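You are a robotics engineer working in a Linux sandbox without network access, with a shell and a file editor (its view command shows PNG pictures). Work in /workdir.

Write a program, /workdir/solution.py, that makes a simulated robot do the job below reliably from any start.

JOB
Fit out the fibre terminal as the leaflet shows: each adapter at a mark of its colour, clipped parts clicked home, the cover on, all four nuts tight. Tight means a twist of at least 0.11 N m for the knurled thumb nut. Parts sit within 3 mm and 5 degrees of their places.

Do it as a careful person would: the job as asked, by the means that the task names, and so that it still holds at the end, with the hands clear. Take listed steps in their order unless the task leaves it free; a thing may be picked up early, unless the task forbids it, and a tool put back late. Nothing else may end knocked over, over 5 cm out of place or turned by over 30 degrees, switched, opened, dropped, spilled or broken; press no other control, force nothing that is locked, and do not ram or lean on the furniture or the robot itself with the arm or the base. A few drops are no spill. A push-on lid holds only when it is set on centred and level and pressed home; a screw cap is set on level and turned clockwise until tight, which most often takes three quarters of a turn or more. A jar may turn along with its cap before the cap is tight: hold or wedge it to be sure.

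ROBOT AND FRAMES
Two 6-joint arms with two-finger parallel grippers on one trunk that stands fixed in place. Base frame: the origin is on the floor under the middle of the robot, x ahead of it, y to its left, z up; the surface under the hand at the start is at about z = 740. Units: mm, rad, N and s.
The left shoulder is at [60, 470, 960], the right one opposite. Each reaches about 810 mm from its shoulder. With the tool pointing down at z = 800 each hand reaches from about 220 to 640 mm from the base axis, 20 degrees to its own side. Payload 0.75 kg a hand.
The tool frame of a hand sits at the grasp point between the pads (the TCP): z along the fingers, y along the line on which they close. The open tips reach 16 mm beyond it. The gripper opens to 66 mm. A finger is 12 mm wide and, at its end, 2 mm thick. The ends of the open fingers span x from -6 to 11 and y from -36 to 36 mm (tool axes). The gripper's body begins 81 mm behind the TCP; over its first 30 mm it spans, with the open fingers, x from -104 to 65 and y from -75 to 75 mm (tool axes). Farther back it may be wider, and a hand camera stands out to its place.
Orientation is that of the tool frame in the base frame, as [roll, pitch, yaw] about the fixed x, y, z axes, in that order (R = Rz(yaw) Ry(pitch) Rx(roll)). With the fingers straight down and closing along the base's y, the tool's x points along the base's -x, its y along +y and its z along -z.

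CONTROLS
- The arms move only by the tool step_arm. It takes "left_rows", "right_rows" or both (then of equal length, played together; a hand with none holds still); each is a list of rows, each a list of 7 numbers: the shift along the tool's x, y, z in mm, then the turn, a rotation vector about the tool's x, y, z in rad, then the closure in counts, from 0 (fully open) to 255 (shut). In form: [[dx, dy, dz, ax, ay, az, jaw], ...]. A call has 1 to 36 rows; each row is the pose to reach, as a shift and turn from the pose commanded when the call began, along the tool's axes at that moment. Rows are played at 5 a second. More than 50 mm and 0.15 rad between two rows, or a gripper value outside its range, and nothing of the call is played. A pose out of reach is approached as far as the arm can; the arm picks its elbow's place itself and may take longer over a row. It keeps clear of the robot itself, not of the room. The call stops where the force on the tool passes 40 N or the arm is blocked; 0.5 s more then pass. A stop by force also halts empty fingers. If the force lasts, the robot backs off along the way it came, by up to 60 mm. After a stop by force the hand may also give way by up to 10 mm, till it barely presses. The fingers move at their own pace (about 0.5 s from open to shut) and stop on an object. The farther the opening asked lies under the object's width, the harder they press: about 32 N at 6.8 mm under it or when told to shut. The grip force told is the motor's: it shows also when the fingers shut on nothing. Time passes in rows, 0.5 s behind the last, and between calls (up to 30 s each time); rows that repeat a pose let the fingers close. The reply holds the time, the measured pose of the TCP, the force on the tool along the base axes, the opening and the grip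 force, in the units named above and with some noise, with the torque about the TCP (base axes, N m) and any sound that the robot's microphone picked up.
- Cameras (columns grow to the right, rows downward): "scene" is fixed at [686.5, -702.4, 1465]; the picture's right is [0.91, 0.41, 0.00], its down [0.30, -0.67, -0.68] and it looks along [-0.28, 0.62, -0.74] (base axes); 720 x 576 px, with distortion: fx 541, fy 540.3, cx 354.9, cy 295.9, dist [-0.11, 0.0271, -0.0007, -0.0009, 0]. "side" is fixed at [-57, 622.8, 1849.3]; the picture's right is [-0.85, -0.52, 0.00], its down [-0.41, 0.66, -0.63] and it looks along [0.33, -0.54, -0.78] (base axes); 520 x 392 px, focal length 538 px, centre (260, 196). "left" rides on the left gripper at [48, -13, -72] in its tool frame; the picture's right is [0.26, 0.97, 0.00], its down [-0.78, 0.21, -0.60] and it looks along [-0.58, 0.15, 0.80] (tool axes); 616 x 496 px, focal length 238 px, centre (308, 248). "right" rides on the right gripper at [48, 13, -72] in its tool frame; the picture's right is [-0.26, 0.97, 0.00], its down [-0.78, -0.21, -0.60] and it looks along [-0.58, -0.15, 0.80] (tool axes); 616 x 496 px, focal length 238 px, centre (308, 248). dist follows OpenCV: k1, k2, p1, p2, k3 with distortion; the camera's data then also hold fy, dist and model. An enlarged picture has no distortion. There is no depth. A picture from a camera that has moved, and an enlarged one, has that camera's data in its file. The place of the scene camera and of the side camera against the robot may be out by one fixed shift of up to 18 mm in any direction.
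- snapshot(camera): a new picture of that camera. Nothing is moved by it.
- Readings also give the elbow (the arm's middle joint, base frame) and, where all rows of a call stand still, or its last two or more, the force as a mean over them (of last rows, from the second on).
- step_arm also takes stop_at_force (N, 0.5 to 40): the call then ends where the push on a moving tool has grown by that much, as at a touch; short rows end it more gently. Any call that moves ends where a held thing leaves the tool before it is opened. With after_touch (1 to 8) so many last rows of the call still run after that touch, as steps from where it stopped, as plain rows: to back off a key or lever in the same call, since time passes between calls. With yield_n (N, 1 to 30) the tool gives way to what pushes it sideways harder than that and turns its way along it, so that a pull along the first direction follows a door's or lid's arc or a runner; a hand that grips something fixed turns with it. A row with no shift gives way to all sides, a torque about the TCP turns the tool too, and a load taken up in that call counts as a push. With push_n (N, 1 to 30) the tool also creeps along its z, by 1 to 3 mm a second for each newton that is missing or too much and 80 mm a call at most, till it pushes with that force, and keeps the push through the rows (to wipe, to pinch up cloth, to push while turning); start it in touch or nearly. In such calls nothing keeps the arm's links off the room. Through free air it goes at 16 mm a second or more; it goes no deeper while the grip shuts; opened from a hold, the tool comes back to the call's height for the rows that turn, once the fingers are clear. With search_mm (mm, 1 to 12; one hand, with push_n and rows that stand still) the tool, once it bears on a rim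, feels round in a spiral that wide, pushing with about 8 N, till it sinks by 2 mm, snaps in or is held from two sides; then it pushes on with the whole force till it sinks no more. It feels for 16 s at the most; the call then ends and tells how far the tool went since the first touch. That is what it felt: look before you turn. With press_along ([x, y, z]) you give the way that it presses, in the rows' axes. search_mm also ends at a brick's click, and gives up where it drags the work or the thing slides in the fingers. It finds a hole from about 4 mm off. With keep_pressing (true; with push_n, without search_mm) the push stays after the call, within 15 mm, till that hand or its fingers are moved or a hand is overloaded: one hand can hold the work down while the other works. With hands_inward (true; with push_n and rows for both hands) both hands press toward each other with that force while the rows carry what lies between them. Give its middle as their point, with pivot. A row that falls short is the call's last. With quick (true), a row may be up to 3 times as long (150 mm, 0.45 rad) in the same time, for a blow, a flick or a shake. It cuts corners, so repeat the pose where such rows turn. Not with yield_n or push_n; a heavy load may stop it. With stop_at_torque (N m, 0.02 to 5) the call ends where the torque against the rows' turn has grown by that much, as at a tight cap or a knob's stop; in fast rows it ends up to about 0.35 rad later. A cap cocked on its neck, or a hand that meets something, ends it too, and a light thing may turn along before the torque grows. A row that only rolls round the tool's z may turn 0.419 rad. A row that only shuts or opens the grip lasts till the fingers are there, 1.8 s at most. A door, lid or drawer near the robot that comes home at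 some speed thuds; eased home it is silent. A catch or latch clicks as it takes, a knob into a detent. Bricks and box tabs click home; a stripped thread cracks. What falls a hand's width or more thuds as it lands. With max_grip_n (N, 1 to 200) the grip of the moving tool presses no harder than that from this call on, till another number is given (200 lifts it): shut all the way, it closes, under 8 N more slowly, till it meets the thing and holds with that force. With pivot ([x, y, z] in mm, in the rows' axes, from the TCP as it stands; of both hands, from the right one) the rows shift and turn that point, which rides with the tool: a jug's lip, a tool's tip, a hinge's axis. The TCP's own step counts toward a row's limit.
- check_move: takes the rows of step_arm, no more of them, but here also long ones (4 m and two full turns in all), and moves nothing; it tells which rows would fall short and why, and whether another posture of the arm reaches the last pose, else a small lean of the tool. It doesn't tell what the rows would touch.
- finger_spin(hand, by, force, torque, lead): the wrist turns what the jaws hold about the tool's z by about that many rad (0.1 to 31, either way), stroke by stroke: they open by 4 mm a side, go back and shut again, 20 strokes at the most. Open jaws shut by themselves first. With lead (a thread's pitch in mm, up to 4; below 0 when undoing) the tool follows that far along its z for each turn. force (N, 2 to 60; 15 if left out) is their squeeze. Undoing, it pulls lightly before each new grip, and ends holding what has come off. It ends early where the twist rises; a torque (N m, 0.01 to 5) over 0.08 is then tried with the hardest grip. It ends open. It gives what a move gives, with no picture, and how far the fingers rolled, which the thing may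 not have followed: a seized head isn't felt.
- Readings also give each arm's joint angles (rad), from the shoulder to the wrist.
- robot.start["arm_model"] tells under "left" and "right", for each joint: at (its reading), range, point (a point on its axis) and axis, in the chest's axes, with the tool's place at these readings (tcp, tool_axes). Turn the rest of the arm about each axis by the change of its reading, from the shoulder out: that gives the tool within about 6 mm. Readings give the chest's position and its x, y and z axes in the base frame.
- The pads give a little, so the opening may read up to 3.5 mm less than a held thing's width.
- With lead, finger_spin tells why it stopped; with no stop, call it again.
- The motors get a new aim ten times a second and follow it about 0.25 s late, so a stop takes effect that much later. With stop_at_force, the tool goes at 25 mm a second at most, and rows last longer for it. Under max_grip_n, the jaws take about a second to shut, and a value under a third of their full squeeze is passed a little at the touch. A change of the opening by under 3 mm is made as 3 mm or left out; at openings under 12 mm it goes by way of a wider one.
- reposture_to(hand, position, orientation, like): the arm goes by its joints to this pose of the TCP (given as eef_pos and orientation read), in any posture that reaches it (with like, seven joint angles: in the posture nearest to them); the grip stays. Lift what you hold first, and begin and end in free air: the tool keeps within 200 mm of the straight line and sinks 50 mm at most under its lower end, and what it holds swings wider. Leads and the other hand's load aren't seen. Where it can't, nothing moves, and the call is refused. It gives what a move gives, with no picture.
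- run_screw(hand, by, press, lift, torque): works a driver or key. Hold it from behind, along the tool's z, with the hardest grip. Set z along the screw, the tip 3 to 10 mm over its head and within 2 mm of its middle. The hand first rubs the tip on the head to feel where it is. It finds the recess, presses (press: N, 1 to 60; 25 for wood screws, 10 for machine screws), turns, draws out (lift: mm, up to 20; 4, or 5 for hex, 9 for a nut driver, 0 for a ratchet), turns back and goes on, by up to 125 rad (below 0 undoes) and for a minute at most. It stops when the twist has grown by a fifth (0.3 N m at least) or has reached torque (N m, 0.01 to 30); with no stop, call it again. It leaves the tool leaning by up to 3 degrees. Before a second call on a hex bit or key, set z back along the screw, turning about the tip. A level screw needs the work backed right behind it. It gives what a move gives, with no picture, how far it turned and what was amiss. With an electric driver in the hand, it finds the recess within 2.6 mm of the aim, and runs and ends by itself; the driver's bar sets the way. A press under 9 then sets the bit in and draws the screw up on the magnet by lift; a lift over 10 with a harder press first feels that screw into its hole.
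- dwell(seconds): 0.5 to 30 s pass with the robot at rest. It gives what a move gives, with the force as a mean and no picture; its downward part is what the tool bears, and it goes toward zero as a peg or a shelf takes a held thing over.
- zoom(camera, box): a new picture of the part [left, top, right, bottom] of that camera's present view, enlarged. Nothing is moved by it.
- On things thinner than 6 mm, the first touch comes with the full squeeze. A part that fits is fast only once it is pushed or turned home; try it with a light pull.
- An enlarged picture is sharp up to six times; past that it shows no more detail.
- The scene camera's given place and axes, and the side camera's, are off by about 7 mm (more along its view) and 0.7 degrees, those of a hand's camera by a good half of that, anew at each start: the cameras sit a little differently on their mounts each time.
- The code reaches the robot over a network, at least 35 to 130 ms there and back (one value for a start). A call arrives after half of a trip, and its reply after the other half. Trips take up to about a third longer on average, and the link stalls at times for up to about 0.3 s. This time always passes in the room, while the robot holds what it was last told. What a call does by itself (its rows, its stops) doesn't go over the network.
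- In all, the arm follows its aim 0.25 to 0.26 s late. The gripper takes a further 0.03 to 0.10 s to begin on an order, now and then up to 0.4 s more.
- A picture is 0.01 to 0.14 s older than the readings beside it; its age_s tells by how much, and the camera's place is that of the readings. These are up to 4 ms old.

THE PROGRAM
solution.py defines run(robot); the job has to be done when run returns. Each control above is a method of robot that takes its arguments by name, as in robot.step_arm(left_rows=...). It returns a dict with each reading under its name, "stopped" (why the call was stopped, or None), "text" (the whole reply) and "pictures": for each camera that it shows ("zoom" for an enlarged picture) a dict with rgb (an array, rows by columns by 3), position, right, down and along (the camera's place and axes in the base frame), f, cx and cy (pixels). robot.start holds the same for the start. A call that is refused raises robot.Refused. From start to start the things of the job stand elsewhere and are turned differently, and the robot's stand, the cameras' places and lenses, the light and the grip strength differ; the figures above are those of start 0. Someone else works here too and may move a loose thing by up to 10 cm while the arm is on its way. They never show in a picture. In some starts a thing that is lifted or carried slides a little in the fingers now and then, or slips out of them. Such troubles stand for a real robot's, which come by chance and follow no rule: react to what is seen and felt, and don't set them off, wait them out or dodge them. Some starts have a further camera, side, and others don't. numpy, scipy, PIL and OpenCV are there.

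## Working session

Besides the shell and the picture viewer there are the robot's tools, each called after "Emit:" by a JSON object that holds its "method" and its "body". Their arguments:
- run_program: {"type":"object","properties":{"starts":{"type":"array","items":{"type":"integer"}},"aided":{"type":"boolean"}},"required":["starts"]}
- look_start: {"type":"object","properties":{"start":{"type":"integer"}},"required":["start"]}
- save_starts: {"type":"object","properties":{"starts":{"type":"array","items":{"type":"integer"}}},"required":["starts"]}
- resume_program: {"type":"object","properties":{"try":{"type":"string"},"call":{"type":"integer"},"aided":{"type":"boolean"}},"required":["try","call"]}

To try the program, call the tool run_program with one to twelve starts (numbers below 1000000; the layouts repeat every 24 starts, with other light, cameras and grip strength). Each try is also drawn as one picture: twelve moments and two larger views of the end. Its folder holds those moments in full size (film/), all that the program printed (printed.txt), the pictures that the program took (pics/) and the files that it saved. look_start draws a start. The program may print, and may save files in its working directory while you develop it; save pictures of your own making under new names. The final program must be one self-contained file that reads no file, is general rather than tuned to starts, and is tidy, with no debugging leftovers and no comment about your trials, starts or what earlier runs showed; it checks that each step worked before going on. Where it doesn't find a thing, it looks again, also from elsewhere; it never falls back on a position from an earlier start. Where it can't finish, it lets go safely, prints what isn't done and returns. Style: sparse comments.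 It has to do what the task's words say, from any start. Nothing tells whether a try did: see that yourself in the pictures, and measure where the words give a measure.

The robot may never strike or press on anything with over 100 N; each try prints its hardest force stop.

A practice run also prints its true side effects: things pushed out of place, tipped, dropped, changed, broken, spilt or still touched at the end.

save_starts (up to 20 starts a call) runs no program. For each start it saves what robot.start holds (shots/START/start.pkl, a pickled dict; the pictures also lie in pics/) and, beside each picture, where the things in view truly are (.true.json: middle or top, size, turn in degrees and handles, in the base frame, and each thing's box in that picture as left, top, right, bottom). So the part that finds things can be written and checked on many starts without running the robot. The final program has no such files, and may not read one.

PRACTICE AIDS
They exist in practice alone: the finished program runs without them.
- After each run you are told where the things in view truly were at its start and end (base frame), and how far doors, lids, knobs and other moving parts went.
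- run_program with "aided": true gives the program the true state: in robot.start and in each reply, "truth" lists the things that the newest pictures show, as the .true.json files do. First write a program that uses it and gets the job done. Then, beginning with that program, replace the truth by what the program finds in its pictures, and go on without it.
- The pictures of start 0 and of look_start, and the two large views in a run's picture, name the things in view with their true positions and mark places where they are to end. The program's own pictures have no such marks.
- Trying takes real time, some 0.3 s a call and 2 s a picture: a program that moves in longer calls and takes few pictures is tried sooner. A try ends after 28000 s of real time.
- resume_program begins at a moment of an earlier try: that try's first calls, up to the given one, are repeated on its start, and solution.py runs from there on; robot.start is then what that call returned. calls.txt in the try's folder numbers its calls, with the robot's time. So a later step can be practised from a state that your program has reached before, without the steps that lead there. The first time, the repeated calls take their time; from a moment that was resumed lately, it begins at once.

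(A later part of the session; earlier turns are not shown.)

```bash
cd /workdir; cat src/k_spot.py src/l_survey.py
```

```text
# ---------------------------------------------------------------- spotting things on the table

LEAFLET = Shape([(0, 300, -215, 215, -1, 0, WHITE)])
LEAFLET_SLOPE = turned(Y, -rad(60))


def fit_leaflet(view, W):
    """The pose of the middle of the leaflet's foot, somewhere behind the shell, and how well it fits."""
    best = flat(W[0, 3] + 230, W[1, 3], TABLE)
    for reach, blur in ((1.0, 2.5), (0.15, 1.0)):
        edges = Edges(view, [(LEAFLET, LEAFLET_SLOPE)], inv(view.camera) @ best, floor=HERE)
        dx, dy, yaw = combos(*(np.linspace(-r, r, n) * reach for r, n in ((110, 45), (160, 33), (0.3, 25))))
        tried = best @ poses(np.c_[dx, dy, 0 * dx], about(2, yaw))
        score = scan(edges, inv(view.camera) @ tried, blur) if len(edges.P) > 20 else 0 * dx
        best = tried[score.argmax()]
    return best, score.max()


def patches(view):
    """For each material, masks of the pixels that may show it; the view's scale is in pixels per mm."""
    light, scale = view.log.mean(2), view.scale
    tint = view.log - light[..., None]
    tint = tint - np.median(tint[norm(tint, axis=2) < np.percentile(norm(tint, axis=2), 60)], axis=0)
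    hues = np.log(ALBEDO[list(HUES)] + 12)
    likeness = unit(tint) @ unit(hues - hues.mean(1, keepdims=True)).T
    vivid = norm(tint, axis=2) > 0.16
    found = {hue: [vivid & (likeness.argmax(2) == k) & (likeness.max(2) > 0.9)] for k, hue in enumerate(HUES)}
    square = lambda mm: np.ones((int(mm * scale) | 1,) * 2, np.uint8)
    dark = cv2.morphologyEx(light, cv2.MORPH_BLACKHAT, square(34)) * ~vivid
    broad = cv2.morphologyEx(light, cv2.MORPH_BLACKHAT, square(75)) * ~vivid
    pale = cv2.morphologyEx(light, cv2.MORPH_TOPHAT, square(26)) * ~vivid
    busy = norm(np.concatenate(view.slope(1.0), 2), axis=2) > 0.16
    found.update({BLACK: [dark > 0.33, dark > 0.6], SLATE: [broad > 0.3, broad > 0.55], WHITE: [pale > 0.12],
                  STEEL: [pale > 0.1, (pale > 0.1) | (dark > 0.35) | (busy & ~vivid)]})
    close = lambda mask, mm: cv2.morphologyEx(mask.astype(np.uint8), cv2.MORPH_CLOSE, disc(int(mm * scale) + 1))
    return {key: [close(mask, {YELLOW: 6, STEEL: 3.5}.get(key, 3)) for mask in masks] for key, masks in found.items()}


def spot(view, kind, rests, open_ground):
    """Fits of a kind of part, lying in one of the given ways, to the patches of its material."""
    guesses, scale, step = [], view.scale, max(int(2.2 * view.scale), 1)
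    for mask, R in product(view.masks[kind.shape.material[0]], rests):
        rest, size = kind.resting(R, 0, 0), np.abs(R) @ (kind.shape.size if kind is not cover else (64, 16, 60))
        half, symmetric = size[:2].min() / 2, kind.round and abs(R[2, 2]) > 0.9
        depth = cv2.distanceTransform(mask, cv2.DIST_L2, 3)[::step, ::step] / scale
        count, labels = cv2.connectedComponents((depth > 0.55 * half).astype(np.uint8))
        for k in range(1, count):
            seeds = view.ground(np.argwhere(labels == k)[:, ::-1] * step, TABLE + 0.55 * size[2])
            seeds = seeds[open_ground(seeds)]
            if (not len(seeds) or depth[labels == k].max() > 1.3 * half + 0.6 * size[2] + 3
                    or norm(np.ptp(seeds, axis=0)) < 0.5 * (size[:2].max() - 2 * half) - 3):
                continue
            seeds, best = seeds[::len(seeds) // 150 + 1] * [1, 1, 0], (0, None, None)
            for yaw in yaws_of(kind, R)[:1 if symmetric else None]:
                T = flat(*seeds.mean(0), yaw) @ rest
                edges = Edges(view, [(kind.shape, HERE)], inv(view.camera) @ T, floor=inv(T) @ pose(Z * TABLE),
                              up=T[2, :3], pixels=6 + kind.radius / 8)
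                yaws = yaw + np.linspace(-PI, PI, 1 if symmetric else 3 + int(kind.radius / 12), endpoint=False) / 12
                tried = (poses(seeds[:, None], about(2, yaws)[None]) @ rest).reshape(-1, 4, 4)
                score = scan(edges, inv(view.camera) @ tried, 1.3 * scale) if len(edges.P) > 10 else np.zeros(len(tried))
                best = max(best, (score.max(), tried[score.argmax()], mask), key=lambda guess: guess[0])
            if best[0] > 0.27 and filled(view, kind, best[1], mask) > 0.5:
                guesses.append(best)
    fits = []
    for _, T, mask in sorted(guesses, key=lambda guess: -guess[0])[:2 * kind.count + 2]:
        if all(fit.support < 0.9 or norm(apply(T, kind.bulk.centre) - apply(fit.world, kind.bulk.centre)) > 4 for fit in fits):
            fit = fit_thing(view, kind.shape, T, view.known, ON_TABLE, [((1.2, 1.2, 0.3), (0.1, 0.1, 3), 0.004, 1.0)], (2, 1, 0.6))
            fit.support *= min(filled(view, kind, fit.world, mask) / 0.8, 1)
            fits.append(fit)
    return fits


def filled(view, kind, T, mask):
    """The share of a part's outline in the picture that the mask fills."""
    ring = cv2.convexHull(view.pixels(apply(T, np.vstack(solids(kind.shape)))).astype(np.float32))[:, 0]
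    uv = np.stack(combos(*np.linspace(ring.min(0), ring.max(0), 24).T), -1)
    uv = uv[np.isfinite(cast_all([(kind.shape, T)], view.eye, view.rays(uv) @ view.camera[:3, :3].T)[0])]
    seen = np.round(uv[view.shows(uv)]).astype(int)
    return mask[seen[:, 1], seen[:, 0]].mean() if len(seen) > 0.6 * len(uv) else 0.0


def rests_of(kind, fallen):
    """The ways in which a part may lie: as laid out, or after a fall."""
    usual = {grommet: ON_SIDE[:1], splitter: [np.eye(3), ON_SIDE[0]]}.get(kind, [np.eye(3)])
    if not fallen or kind in (deck, cover):
        return usual
    sides = ON_SIDE[:1] + ([] if kind.round or kind.radius > 20 else [rot(Y * PI / 2)])
    return [np.eye(3)] + sides + ([] if kind.alike else [rot(X * PI)])


def yaws_of(kind, R):
    return np.arange(6 if kind.alike or abs(R[2, 2]) > 0.9 else 12) * PI / 6


def fit_lying(view, kind, T, rests, others):
    """The best fit of a part that lies on the table in one of the given ways, about where T has it."""
    middle, along = apply(T, kind.bulk.centre), lambda R: heading(R[:3, int(abs(R[2, 0]) > 0.7)])
    starts = [T] + [kind.resting(rot(Z * (along(T) - along(R))) @ R, *middle[:2]) for R in rests]
    stages = (((5, 5, 0.3), (0.1, 0.1, 9), 0.002, 1.8),) + NEARBY
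    return max((fit_thing(view, kind.shape, start, others, ON_TABLE, stages) for start in starts), key=lambda fit: fit.support)


def strays(view, kind, region):
    """Pixels in a region's largest patches of a part's colour that the known things do not explain."""
    material, scale = BLACK if kind is splitter else kind.shape.material[0], view.scale
    alike = {BLUE: [MARK], GREEN: [MARK], BLACK: [HOLE, STEEL], SLATE: [BLACK, HOLE, STEEL]}.get(material, []) + [material]
    uv = np.stack(np.meshgrid(*(np.arange(0, n, 3) for n in view.size)), -1)
    shown = cast_all(view.known, view.eye, view.rays(uv).reshape(-1, 3) @ view.camera[:3, :3].T)[2].reshape(uv.shape[:2])
    explained = cv2.dilate((np.isin(shown, alike) | view.blind[::3, ::3]).astype(np.uint8), disc(int(0.6 * scale) + 1))
    novel = (view.masks[material][0][::3, ::3] > explained) * region(view.ground(uv, TABLE + 12))
    if kind.shape.material[0] == BLACK:  # shadows are not as dark
        light = view.log.mean(2)[::3, ::3]
        novel = novel * np.clip((np.median(light) - light - 0.36) / 0.3, 0, 1)
    density, found = cv2.GaussianBlur(novel.astype(np.float32), (0, 0), 0.13 * kind.radius * scale), []
    while len(found) < 3 and density.max() > (0.04 if kind is splitter else 0.2):
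        found.append(uv.reshape(-1, 2)[density.argmax()])
        density[norm(uv - found[-1], axis=2) < 1.2 * kind.radius * scale] = 0
    return found


def fit_tumbled(view, kind, middle, likely, others):
    """The best fit of a part that may lie in any way about that middle, most likely with the given orientation."""
    turns = [rot(CHANCE.normal(size=3) * 0.15) @ rot(Z * yaw) @ R for R in rests_of(kind, True) for yaw in yaws_of(kind, R)]
    wide = (1 + kind.radius / 6 * (X + Y), 11, 0.008, 1.4 + kind.radius / 40)
    fits = []
    for R in [likely] * 4 + turns:
        start = pose(middle - R @ kind.shape.centre, R)
        fits.append(fit_thing(view, kind.shape, start, (), spread((25, 25, 5), 25), (wide,) + ANYHOW[1], enough=0))
    return best_of(view, kind, [fit.world for fit in sorted(fits, key=lambda fit: -fit.support)[:4]], others)


def best_of(view, kind, guesses, others):
    """The best fit from these poses, without favouring those that hide most of the part."""
    fits = [fit_thing(view, kind.shape, T, others, *ANYHOW) for T in guesses]
    most = max(fit.count for fit in fits)
    for fit in fits:
        fit.support *= min(fit.count / (0.7 * most + 10), 1) * (apply(fit.world, kind.shape.centre)[2] > TABLE)
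    return max(fits, key=lambda fit: fit.support)


def fit_leaning_cover(view, region):
    """The best fit of the cover, tilted or lying on the shell, with its handle on any pale patch; or None."""
    step = int(3.5 * view.scale) + 1
    depth = cv2.distanceTransform(view.masks[WHITE][0], cv2.DIST_L2, 3)[::step, ::step] / view.scale
    uv = np.argwhere(depth > 4.5)[:, ::-1] * step
    handles = np.vstack([view.ground(uv, TABLE + height) for height in (36, 48, 60, 72)])
    handles, guesses = handles[region(handles)], []
    for yaw in np.arange(36) * PI / 36 if len(handles) else ():
        some = handles[CHANCE.integers(len(handles), size=6000)] + CHANCE.normal(size=(6000, 3)) * (1.5, 1.5, 4)
        R = Rotation.from_rotvec(CHANCE.normal(size=(6000, 3)) * (0.2, 0.1, 0.03)).as_matrix()
        tried = poses(some, rot(Z * yaw) @ R) @ pose(-Z * 31)
        middle = flat(*view.ground(view.size / 2, TABLE), yaw)
        edges = Edges(view, [(COVER, HERE)], inv(view.camera) @ middle, floor=HERE, pixels=3)
        score = scan(edges, inv(view.camera) @ tried, 2.2 * view.scale)
        guesses.append((score.max(), tried[score.argmax()]))
    guesses = [T for _, T in sorted(guesses, key=lambda guess: -guess[0])[:8]]
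    return best_of(view, cover, guesses, view.known) if guesses else None


def overlap(a, b):
    """Whether the middle of either part lies within the other."""
    def within(point, part):
        off = np.abs((point - part.middle) * [1, 1, 0] @ part.T[:3, :3])
        return (off < part.kind.bulk.size / 2 + 2).all()
    return within(a.middle, b) or within(b.middle, a)


# ---------------------------------------------------------------- calibrating and surveying

COARSE, FINE = ((280, 450, 620), 300), ((240, 365, 535, 660), 400)


class Surveyor(Bench):
    """Finds the shell, calibrates both arms on it, and then finds everything else."""

    def outlook(self, arms, point, distance, yaws=np.arange(12) * PI / 6, tilts=(0, 12, 24, 36, 48), towards=None):
        """The arm and tool pose that see a point most easily from that distance, or None."""
        relief, best = self.relief(), (np.inf, None)
        for arm in arms:
            out = heading(point - arm.chain.shoulder)
            ways = out + np.array([0, 0.7, -0.7, PI]) if towards is None else [towards]
            yaw, tilt, way = combos(yaws, rad(tilts), ways)
            tools = np.array([viewpoint(arm, point, distance, leaning(*a)) for a in zip(yaw, tilt, way)])
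            cost = strain(arm, tools) + (tilt / 0.45) ** 2 + 0.05 * norm(arm.chain.ik(tools) - arm.q, axis=1)
            cost[relief.clearance(tools, OPEN) < 12] = np.inf
            if cost.min() < best[0]:
                best = cost.min(), (arm, tools[cost.argmin()])
        return best[1]

    def veiled(self):
        """How much of the shell's usual support is left under the cover."""
        covers = [self.held] + self.seated()
        return 0.68 if any(part and part.kind is cover for part in covers) else 1.0

    def fitted_out(self):
        """The shell and what sits firmly in it, and the things in it that only hide these."""
        inside = [(site.kind.shape, site.at) for site in self.sites if site.done]
        return [(SHELL, HERE)] + [t for t in inside if t[0] is not HOLDER], [t for t in inside if t[0] is HOLDER]

    def find_shell(self, arms, guesses=()):
        """Looks over the bench until the shell shows; returns the arm, its view and the fit."""
        def candidates(view, middle):
            yield from shell_candidates(view, TABLE) + list(guesses)
            if best[0] < enough:
                yield from shells_round(view, middle, *self.fitted_out())

        best, enough = (0.62 * self.veiled(), None), (0.72 if guesses else 0.76) * self.veiled()
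        for dx, dy in ((0, 0), (0, 120), (0, -120), (90, 60), (-90, -60), (-90, 200), (90, -200)):
            found = self.outlook(arms, self.W[:3, 3] + (dx, dy, 0), 340, yaws=(0, 0.5, -0.5))
            if found is not None and best[0] < enough:
                self.travel(*found, jaw=OPEN)
                view = snapshot(self.hand)
                for W in candidates(view, shifted(self.W, (dx, dy, 0))):
                    fit = fit_shell(view, W, *self.fitted_out(), widths=(2.5, 6))
                    SAY("first", fit.support, fit.count)
                    if fit.count > 150 and fit.support > best[0]:
                        best = fit.support, (self.hand, view, fit)
        if best[1] is None:
            raise Trouble("the shell is nowhere to be seen")
        return best[1]

    def varied_poses(self, arm, count, rng):
        """Tool poses that see the shell from postures as different as possible, the nearest first."""
        tools = np.array([viewpoint(arm, self.W[:3, 3], rng.uniform(215, 330),
                                    leaning(rng.uniform(-PI, PI), rng.uniform(0, 0.6), rng.uniform(-PI, PI)))
                          for _ in range(2500)])
        tools = tools[(strain(arm, tools) < 2.5) & (self.relief().clearance(tools, OPEN) > 15)]
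        q = arm.chain.ik(tools) * [2, 2, 1.5, 1, 1, 0.5]
        chosen = [norm(q - arm.q * [2, 2, 1.5, 1, 1, 0.5], axis=1).argmin()]
        while len(chosen) < count:
            chosen.append(norm(q[:, None] - q[chosen], axis=2).min(1).argmax())
        order = chosen[:1]
        while len(order) < len(set(chosen)):
            order.append(min(set(chosen) - set(order), key=lambda k: norm(q[k] - q[order[-1]])))
        return tools[order]

    def calibrate_arm(self, arm, rng):
        """Calibrates the arm on the shell; returns how blue its marks are in each good view."""
        marks = []
        for tool in self.varied_poses(arm, 8, rng):
            self.travel(arm, tool, jaw=OPEN)
            view = snapshot(arm)
            fit = fit_shell(view, self.W)
            for W in shell_candidates(view, TABLE):
                if fit.support < 0.72 and W[:3, 0] @ self.W[:3, 0] > 0.9:
                    fit = fit_shell(view, W, widths=(2.5, 6))
            if fit.support > 0.72:
                marks.append(blueness_of_marks(view, fit.T))
                arm.sightings.append((view.motors, fit.T, fit.info))
                fingers = fit_fingers(arm, view)
                if fingers.support > 0.9 and sum(seen[0] is None for seen in arm.sightings) < 3:
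                    arm.sightings.append((None, fingers.T, fingers.info))
                self.shell.T, _ = calibrate(self.arms, self.W)
            SAY("cal", fit.support)
        return marks

    def get_bearings(self):
        """Calibrates both arms on the shell and reads the colours of its marks."""
        rng = np.random.default_rng(0)
        self.shell.T = flat(420, -70, TABLE)
        self.set_ground(flat(560, 0), 2000, 75)
        for _ in range(3):
            arm, view, fit = self.find_shell(self.arms[:1])
            for each in self.arms:
                each.sightings = [(view.motors, fit.T, fit.info)] if each is arm else []
            self.shell.T, _ = calibrate(self.arms, view.camera @ fit.T)
            self.set_ground(flat(self.W[0, 3] + 160, 0), 2000, 60)
            marks = [self.calibrate_arm(arm, rng) for arm in self.arms]
            self.shell.T, misses = calibrate(self.arms, self.W)
            SAY("W", self.W[:3, 3], np.degrees(heading(self.W[:, 0])), "misses", misses.round(1).tolist())
            SAY([(np.degrees(arm.offset), gap(arm.told_mount, arm.mount) * [1, 1, 1, 57, 57, 57]) for arm in self.arms])
            if min(map(len, marks)) >= 5 and np.mean(misses < 7) > 0.8:
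                return adapters_for(np.array(marks[0] + marks[1]))
        raise Trouble("the arms could not be calibrated on the shell")

    def set_ground(self, leaflet, width, unknown):
        """Charts the platform and the leaflet, with a margin of height for things not yet found."""
        x, y = np.meshgrid(*(np.arange(n) + c for n, c in zip(MAP_SIZE[::-1], MAP_CORNER)), indexing="ij")
        local = apply(inv(leaflet), np.stack([x, y, 0 * x], -1))
        slope = np.clip(1.75 * (local[..., 0] + 8), 0, 280) * (np.abs(local[..., 1]) < width / 2)
        self.ground[:] = TABLE + np.maximum(slope, unknown)
        self.ground[:PLATFORM_X] = PLATFORM_TOP + unknown / 3

    def find_leaflet(self):
        for dy in (0, 90, -90):
            found = self.outlook(self.arms, self.W[:3, 3] + (220, dy, 0), 400, yaws=(0,))
            if found is not None:
                self.travel(*found, jaw=OPEN)
                leaflet, score = fit_leaflet(snapshot(found[0]), self.W)
                SAY("leaflet", leaflet[:2, 3], np.degrees(heading(leaflet[:, 0])), score)
                if score > 0.4:
                    return leaflet, 470
        return flat(self.W[0, 3] + 190, self.W[1, 3]), 2000

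    def overlook(self, point, distance, field=0.34):
        """An enlarged picture of the bench round a point, with its patches, or None where no hand gets there."""
        found = self.outlook(self.arms, point, distance, yaws=(0, 0.3, -0.3))
        found = found or self.outlook(self.arms, point, distance - 70)
        if found is None:
            return None
        self.travel(*found, jaw=OPEN)
        view = close_up(self.hand, point, field * distance)
        view.scale, view.known = view.f / norm(point - view.eye), self.around(point, within=200)
        view.masks = patches(view)
        return view

    def outside_shell(self, part):
        return shell_distance(apply(part.T, part.kind.hull), self.W[None, :2, 3], heading(self.W[:, :1])).min() > 0.3

    def lying(self, view, kinds, fallen=False):
        """Parts of these kinds that lie on the table in a view and are not known yet, each with its support."""
        known = self.relief().fine

        def open_ground(P):
            sight = P[:, None] + (view.eye - P)[:, None] * np.linspace(0, 0.6, 12)[:, None]
            hidden = (look_up(known, sight) > np.maximum(sight[..., 2], self.ground.min()) + 1).any(1)
            return ~hidden & (P[:, 0] > 195) & (P[:, 0] < 780) & (np.abs(P[:, 1]) < 620)

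        found = [(fit.support, Part(kind, levelled(kind, fit.world))) for kind in kinds
                 for fit in spot(view, kind, rests_of(kind, fallen), open_ground)]
        return [(support, part) for support, part in found if support > 0.45 and self.outside_shell(part)
                and not any(overlap(part, other) for other in self.loose)]

    def second_looks(self, found, fallen=False):
        """The best of these finds, the doubtful ones fitted again in pictures of their own."""
        results = []
        for support, part in sorted(found, key=lambda c: -c[0]):
            kind = part.kind
            if any(other.kind is kind and overlap(part, other) for _, other in results) or len(results) > 3:
                continue
            view = close_up(self.hand, part.middle, kind.radius + 14) if support < 0.9 else None
            if view is not None:
                fit = fit_lying(view, kind, part.T, rests_of(kind, fallen), self.around(part.middle))
                LOG(view, fit, "second %.2f %s" % (support, kind.name))
                SAY("  second look", kind.name, support, fit.support, part.middle)
                support, part = (support + 2 * fit.support) / 3, Part(kind, levelled(kind, fit.world))
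            results.append((support, part))
        return results

    def tumbled_fits(self, view, last, under_last, relief):
        """Fits of a part that may lie on other things: at stray patches of its colour, or under where it last was."""
        kind, half = last.kind, last.kind.shape.size.min() / 2
        cramped = lambda P: (look_up(self.usable, P) > 0) & (look_up(relief.room, P) < kind.radius)
        if kind is cover:
            yield fit_leaning_cover(view, cramped)
            return
        levels = TABLE + half + np.arange(60.0, -1, -1)[:, None]
        lines = [view.ground(uv, levels) for uv in strays(view, kind, cramped)]
        lines += [apply(last.T, kind.shape.centre) * [1, 1, 0] + Z * levels] if under_last else []
        for line in lines:
            middle = line[np.r_[line[:-1, 2] < look_up(relief.fine, line[:-1]) + half - 3, True].argmax()]
            close = close_up(self.hand, middle, 1.3 * kind.radius + 12)
            fit = close and fit_tumbled(close, kind, middle, last.T[:3, :3], self.around(middle))
            LOG(close, fit, "perched " + kind.name)
            yield fit

    def perching(self, view, last, under_last):
        """Those of the tumbled fits that rest on something and have the part's colour, each with its support."""
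        kind, relief, found = last.kind, self.relief(), []
        for fit in filter(None, self.tumbled_fits(view, last, under_last, relief)):
            part = Part(kind, fit.world)
            part.perched = not (lies_flat(kind, part.T) and self.outside_shell(part))
            part.T = part.T if part.perched else levelled(kind, part.T)
            hull = apply(part.T, kind.hull)
            over = hull[:, 2] - look_up(relief.fine, hull)
            colour = filled(view, kind, part.T, view.masks[kind.shape.material[0]][-1])
            SAY("  tumbled", kind.name, fit.support, part.middle, part.T[2, :3], part.perched, colour, over.min(), np.mean(over < -10))
            if (over.min() < 9 and np.mean(over < -10) < 0.35
                    and all(norm(part.middle - other.middle) > kind.shape.size.min() / 2 for other in self.parts()[1:])):
                found.append((fit.support * min(colour / 0.65, 1) - 0.06, part))
                if found[-1][0] > 0.74:
                    break
        return found

    def missing(self):
        kinds = [part.kind for part in self.loose + self.seated()]
        return [kind for kind in LOOSE if kinds.count(kind) < kind.count]

    def adopt(self, candidates, least):
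        for support, part in sorted(candidates, key=lambda c: -c[0]):
            doubts = sum(other.kind is part.kind and overlap(part, other) for other in self.mirages)
            rivals = [other for other in self.loose if other.kind is part.kind or not part.perched]
            if support > least + 0.07 * doubts and part.kind in self.missing() and not any(overlap(part, o) for o in rivals):
                self.loose.append(part)
                SAY("found", part.kind.name, support, part.middle, part.T[2, :3])

    def tiles(self, xs, reach):
        """Points to look at that cover the bench, in a winding order."""
        return [np.array([x, self.centre_y + y, TABLE]) for k, y in enumerate(range(-reach, reach + 1, 200))
                for x in xs[::(-1) ** k]]

    def search(self, last):
        """Looks for a missing part round where it last was, then in the shell and all over the bench."""
        kind, near, candidates = last.kind, np.r_[last.middle[:2], TABLE], []
        ring = [near + 90 * rot(Z * a)[0] for a in (np.arange(4) + CHANCE.random()) * PI / 2]
        tiles = sorted(self.tiles(*COARSE) + self.tiles(*FINE), key=lambda point: norm(point - near))
        for k, point in enumerate([near] + ring + [self.W[:3, 3]] + tiles):
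            view = self.overlook(point, 300 if k < 6 else 370, 0.31 + kind.radius / 500) if kind in self.missing() else None
            if view is not None:
                candidates += self.second_looks(self.lying(view, [kind], True), True)
                self.adopt(candidates, 0.72)
                if kind in self.missing() and k < 6:
                    candidates += self.perching(view, last, k == 0)
                    self.adopt(candidates, 0.72)
        self.adopt(candidates, 0.62)

    def recheck(self, point):
        """Marks the parts round a point that no longer lie where they did."""
        found = self.outlook(self.arms, np.r_[point[:2], TABLE], 300)
        if found is not None:
            self.travel(*found, jaw=OPEN)
            for part in self.loose:
                if norm((part.middle - point)[:2]) < 130 and self.sight_part(found[0], part) is None:
                    part.lost = True

    def survey(self):
        self.centre_y, leaflet = self.W[1, 3], self.find_leaflet()
        self.set_ground(*leaflet, 45)
        views = (self.overlook(point, 400) for point in self.tiles(*COARSE))
        candidates = [found for view in views if view for found in self.lying(view, LOOSE)]
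        self.adopt(candidates, 0.8)
        doubtful = [np.r_[part.middle[:2], TABLE] for _, part in sorted(candidates, key=lambda c: -c[0])
                    if part.kind in self.missing() and not any(overlap(part, other) for other in self.loose)]
        for point in doubtful[:4] + self.tiles(*FINE):
            view = self.overlook(point, 350) if self.missing() else None
            if view is not None:
                candidates += self.second_looks(self.lying(view, self.missing()))
                self.adopt(candidates, 0.8)
        self.adopt(candidates, 0.62)
        self.set_ground(*leaflet, 0)
        on_table = np.vstack([apply(part.T, cover.hull) if part.kind is cover else part.middle for part in self.parts()])
        cv2.fillConvexPoly(self.usable, cv2.convexHull(cells(on_table).copy()), 1)
        self.usable = cv2.dilate(self.usable, disc(12))


def blueness_of_marks(view, T):
    """How much bluer than green each slot's mark looks; not a number where it is hidden."""
    marks, eye = np.array([(x, MARK_Y, 4.05) for x in SLOTS]), inv(T)[:3, 3]
    uv = view.project(apply(T, marks))
    colours = view.sample(uv[None])[0]
    return np.where(view.shows(uv) & (SHELL.cast(eye, marks - eye)[2] == MARK), colours[:, 2] - colours[:, 1], np.nan)


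def adapters_for(blueness):
    """The kind of adapter that each slot's mark asks for."""
    if np.isnan(blueness).all(0).any():
        raise Trouble("a slot's mark was never in view")
    rank = np.argsort(np.argsort(-np.nanmedian(blueness, 0)))
    SAY("marks", np.nanmedian(blueness, 0), np.isfinite(blueness).sum(0))
    return [blue_adapter if r < blue_adapter.count else green_adapter for r in rank]
```

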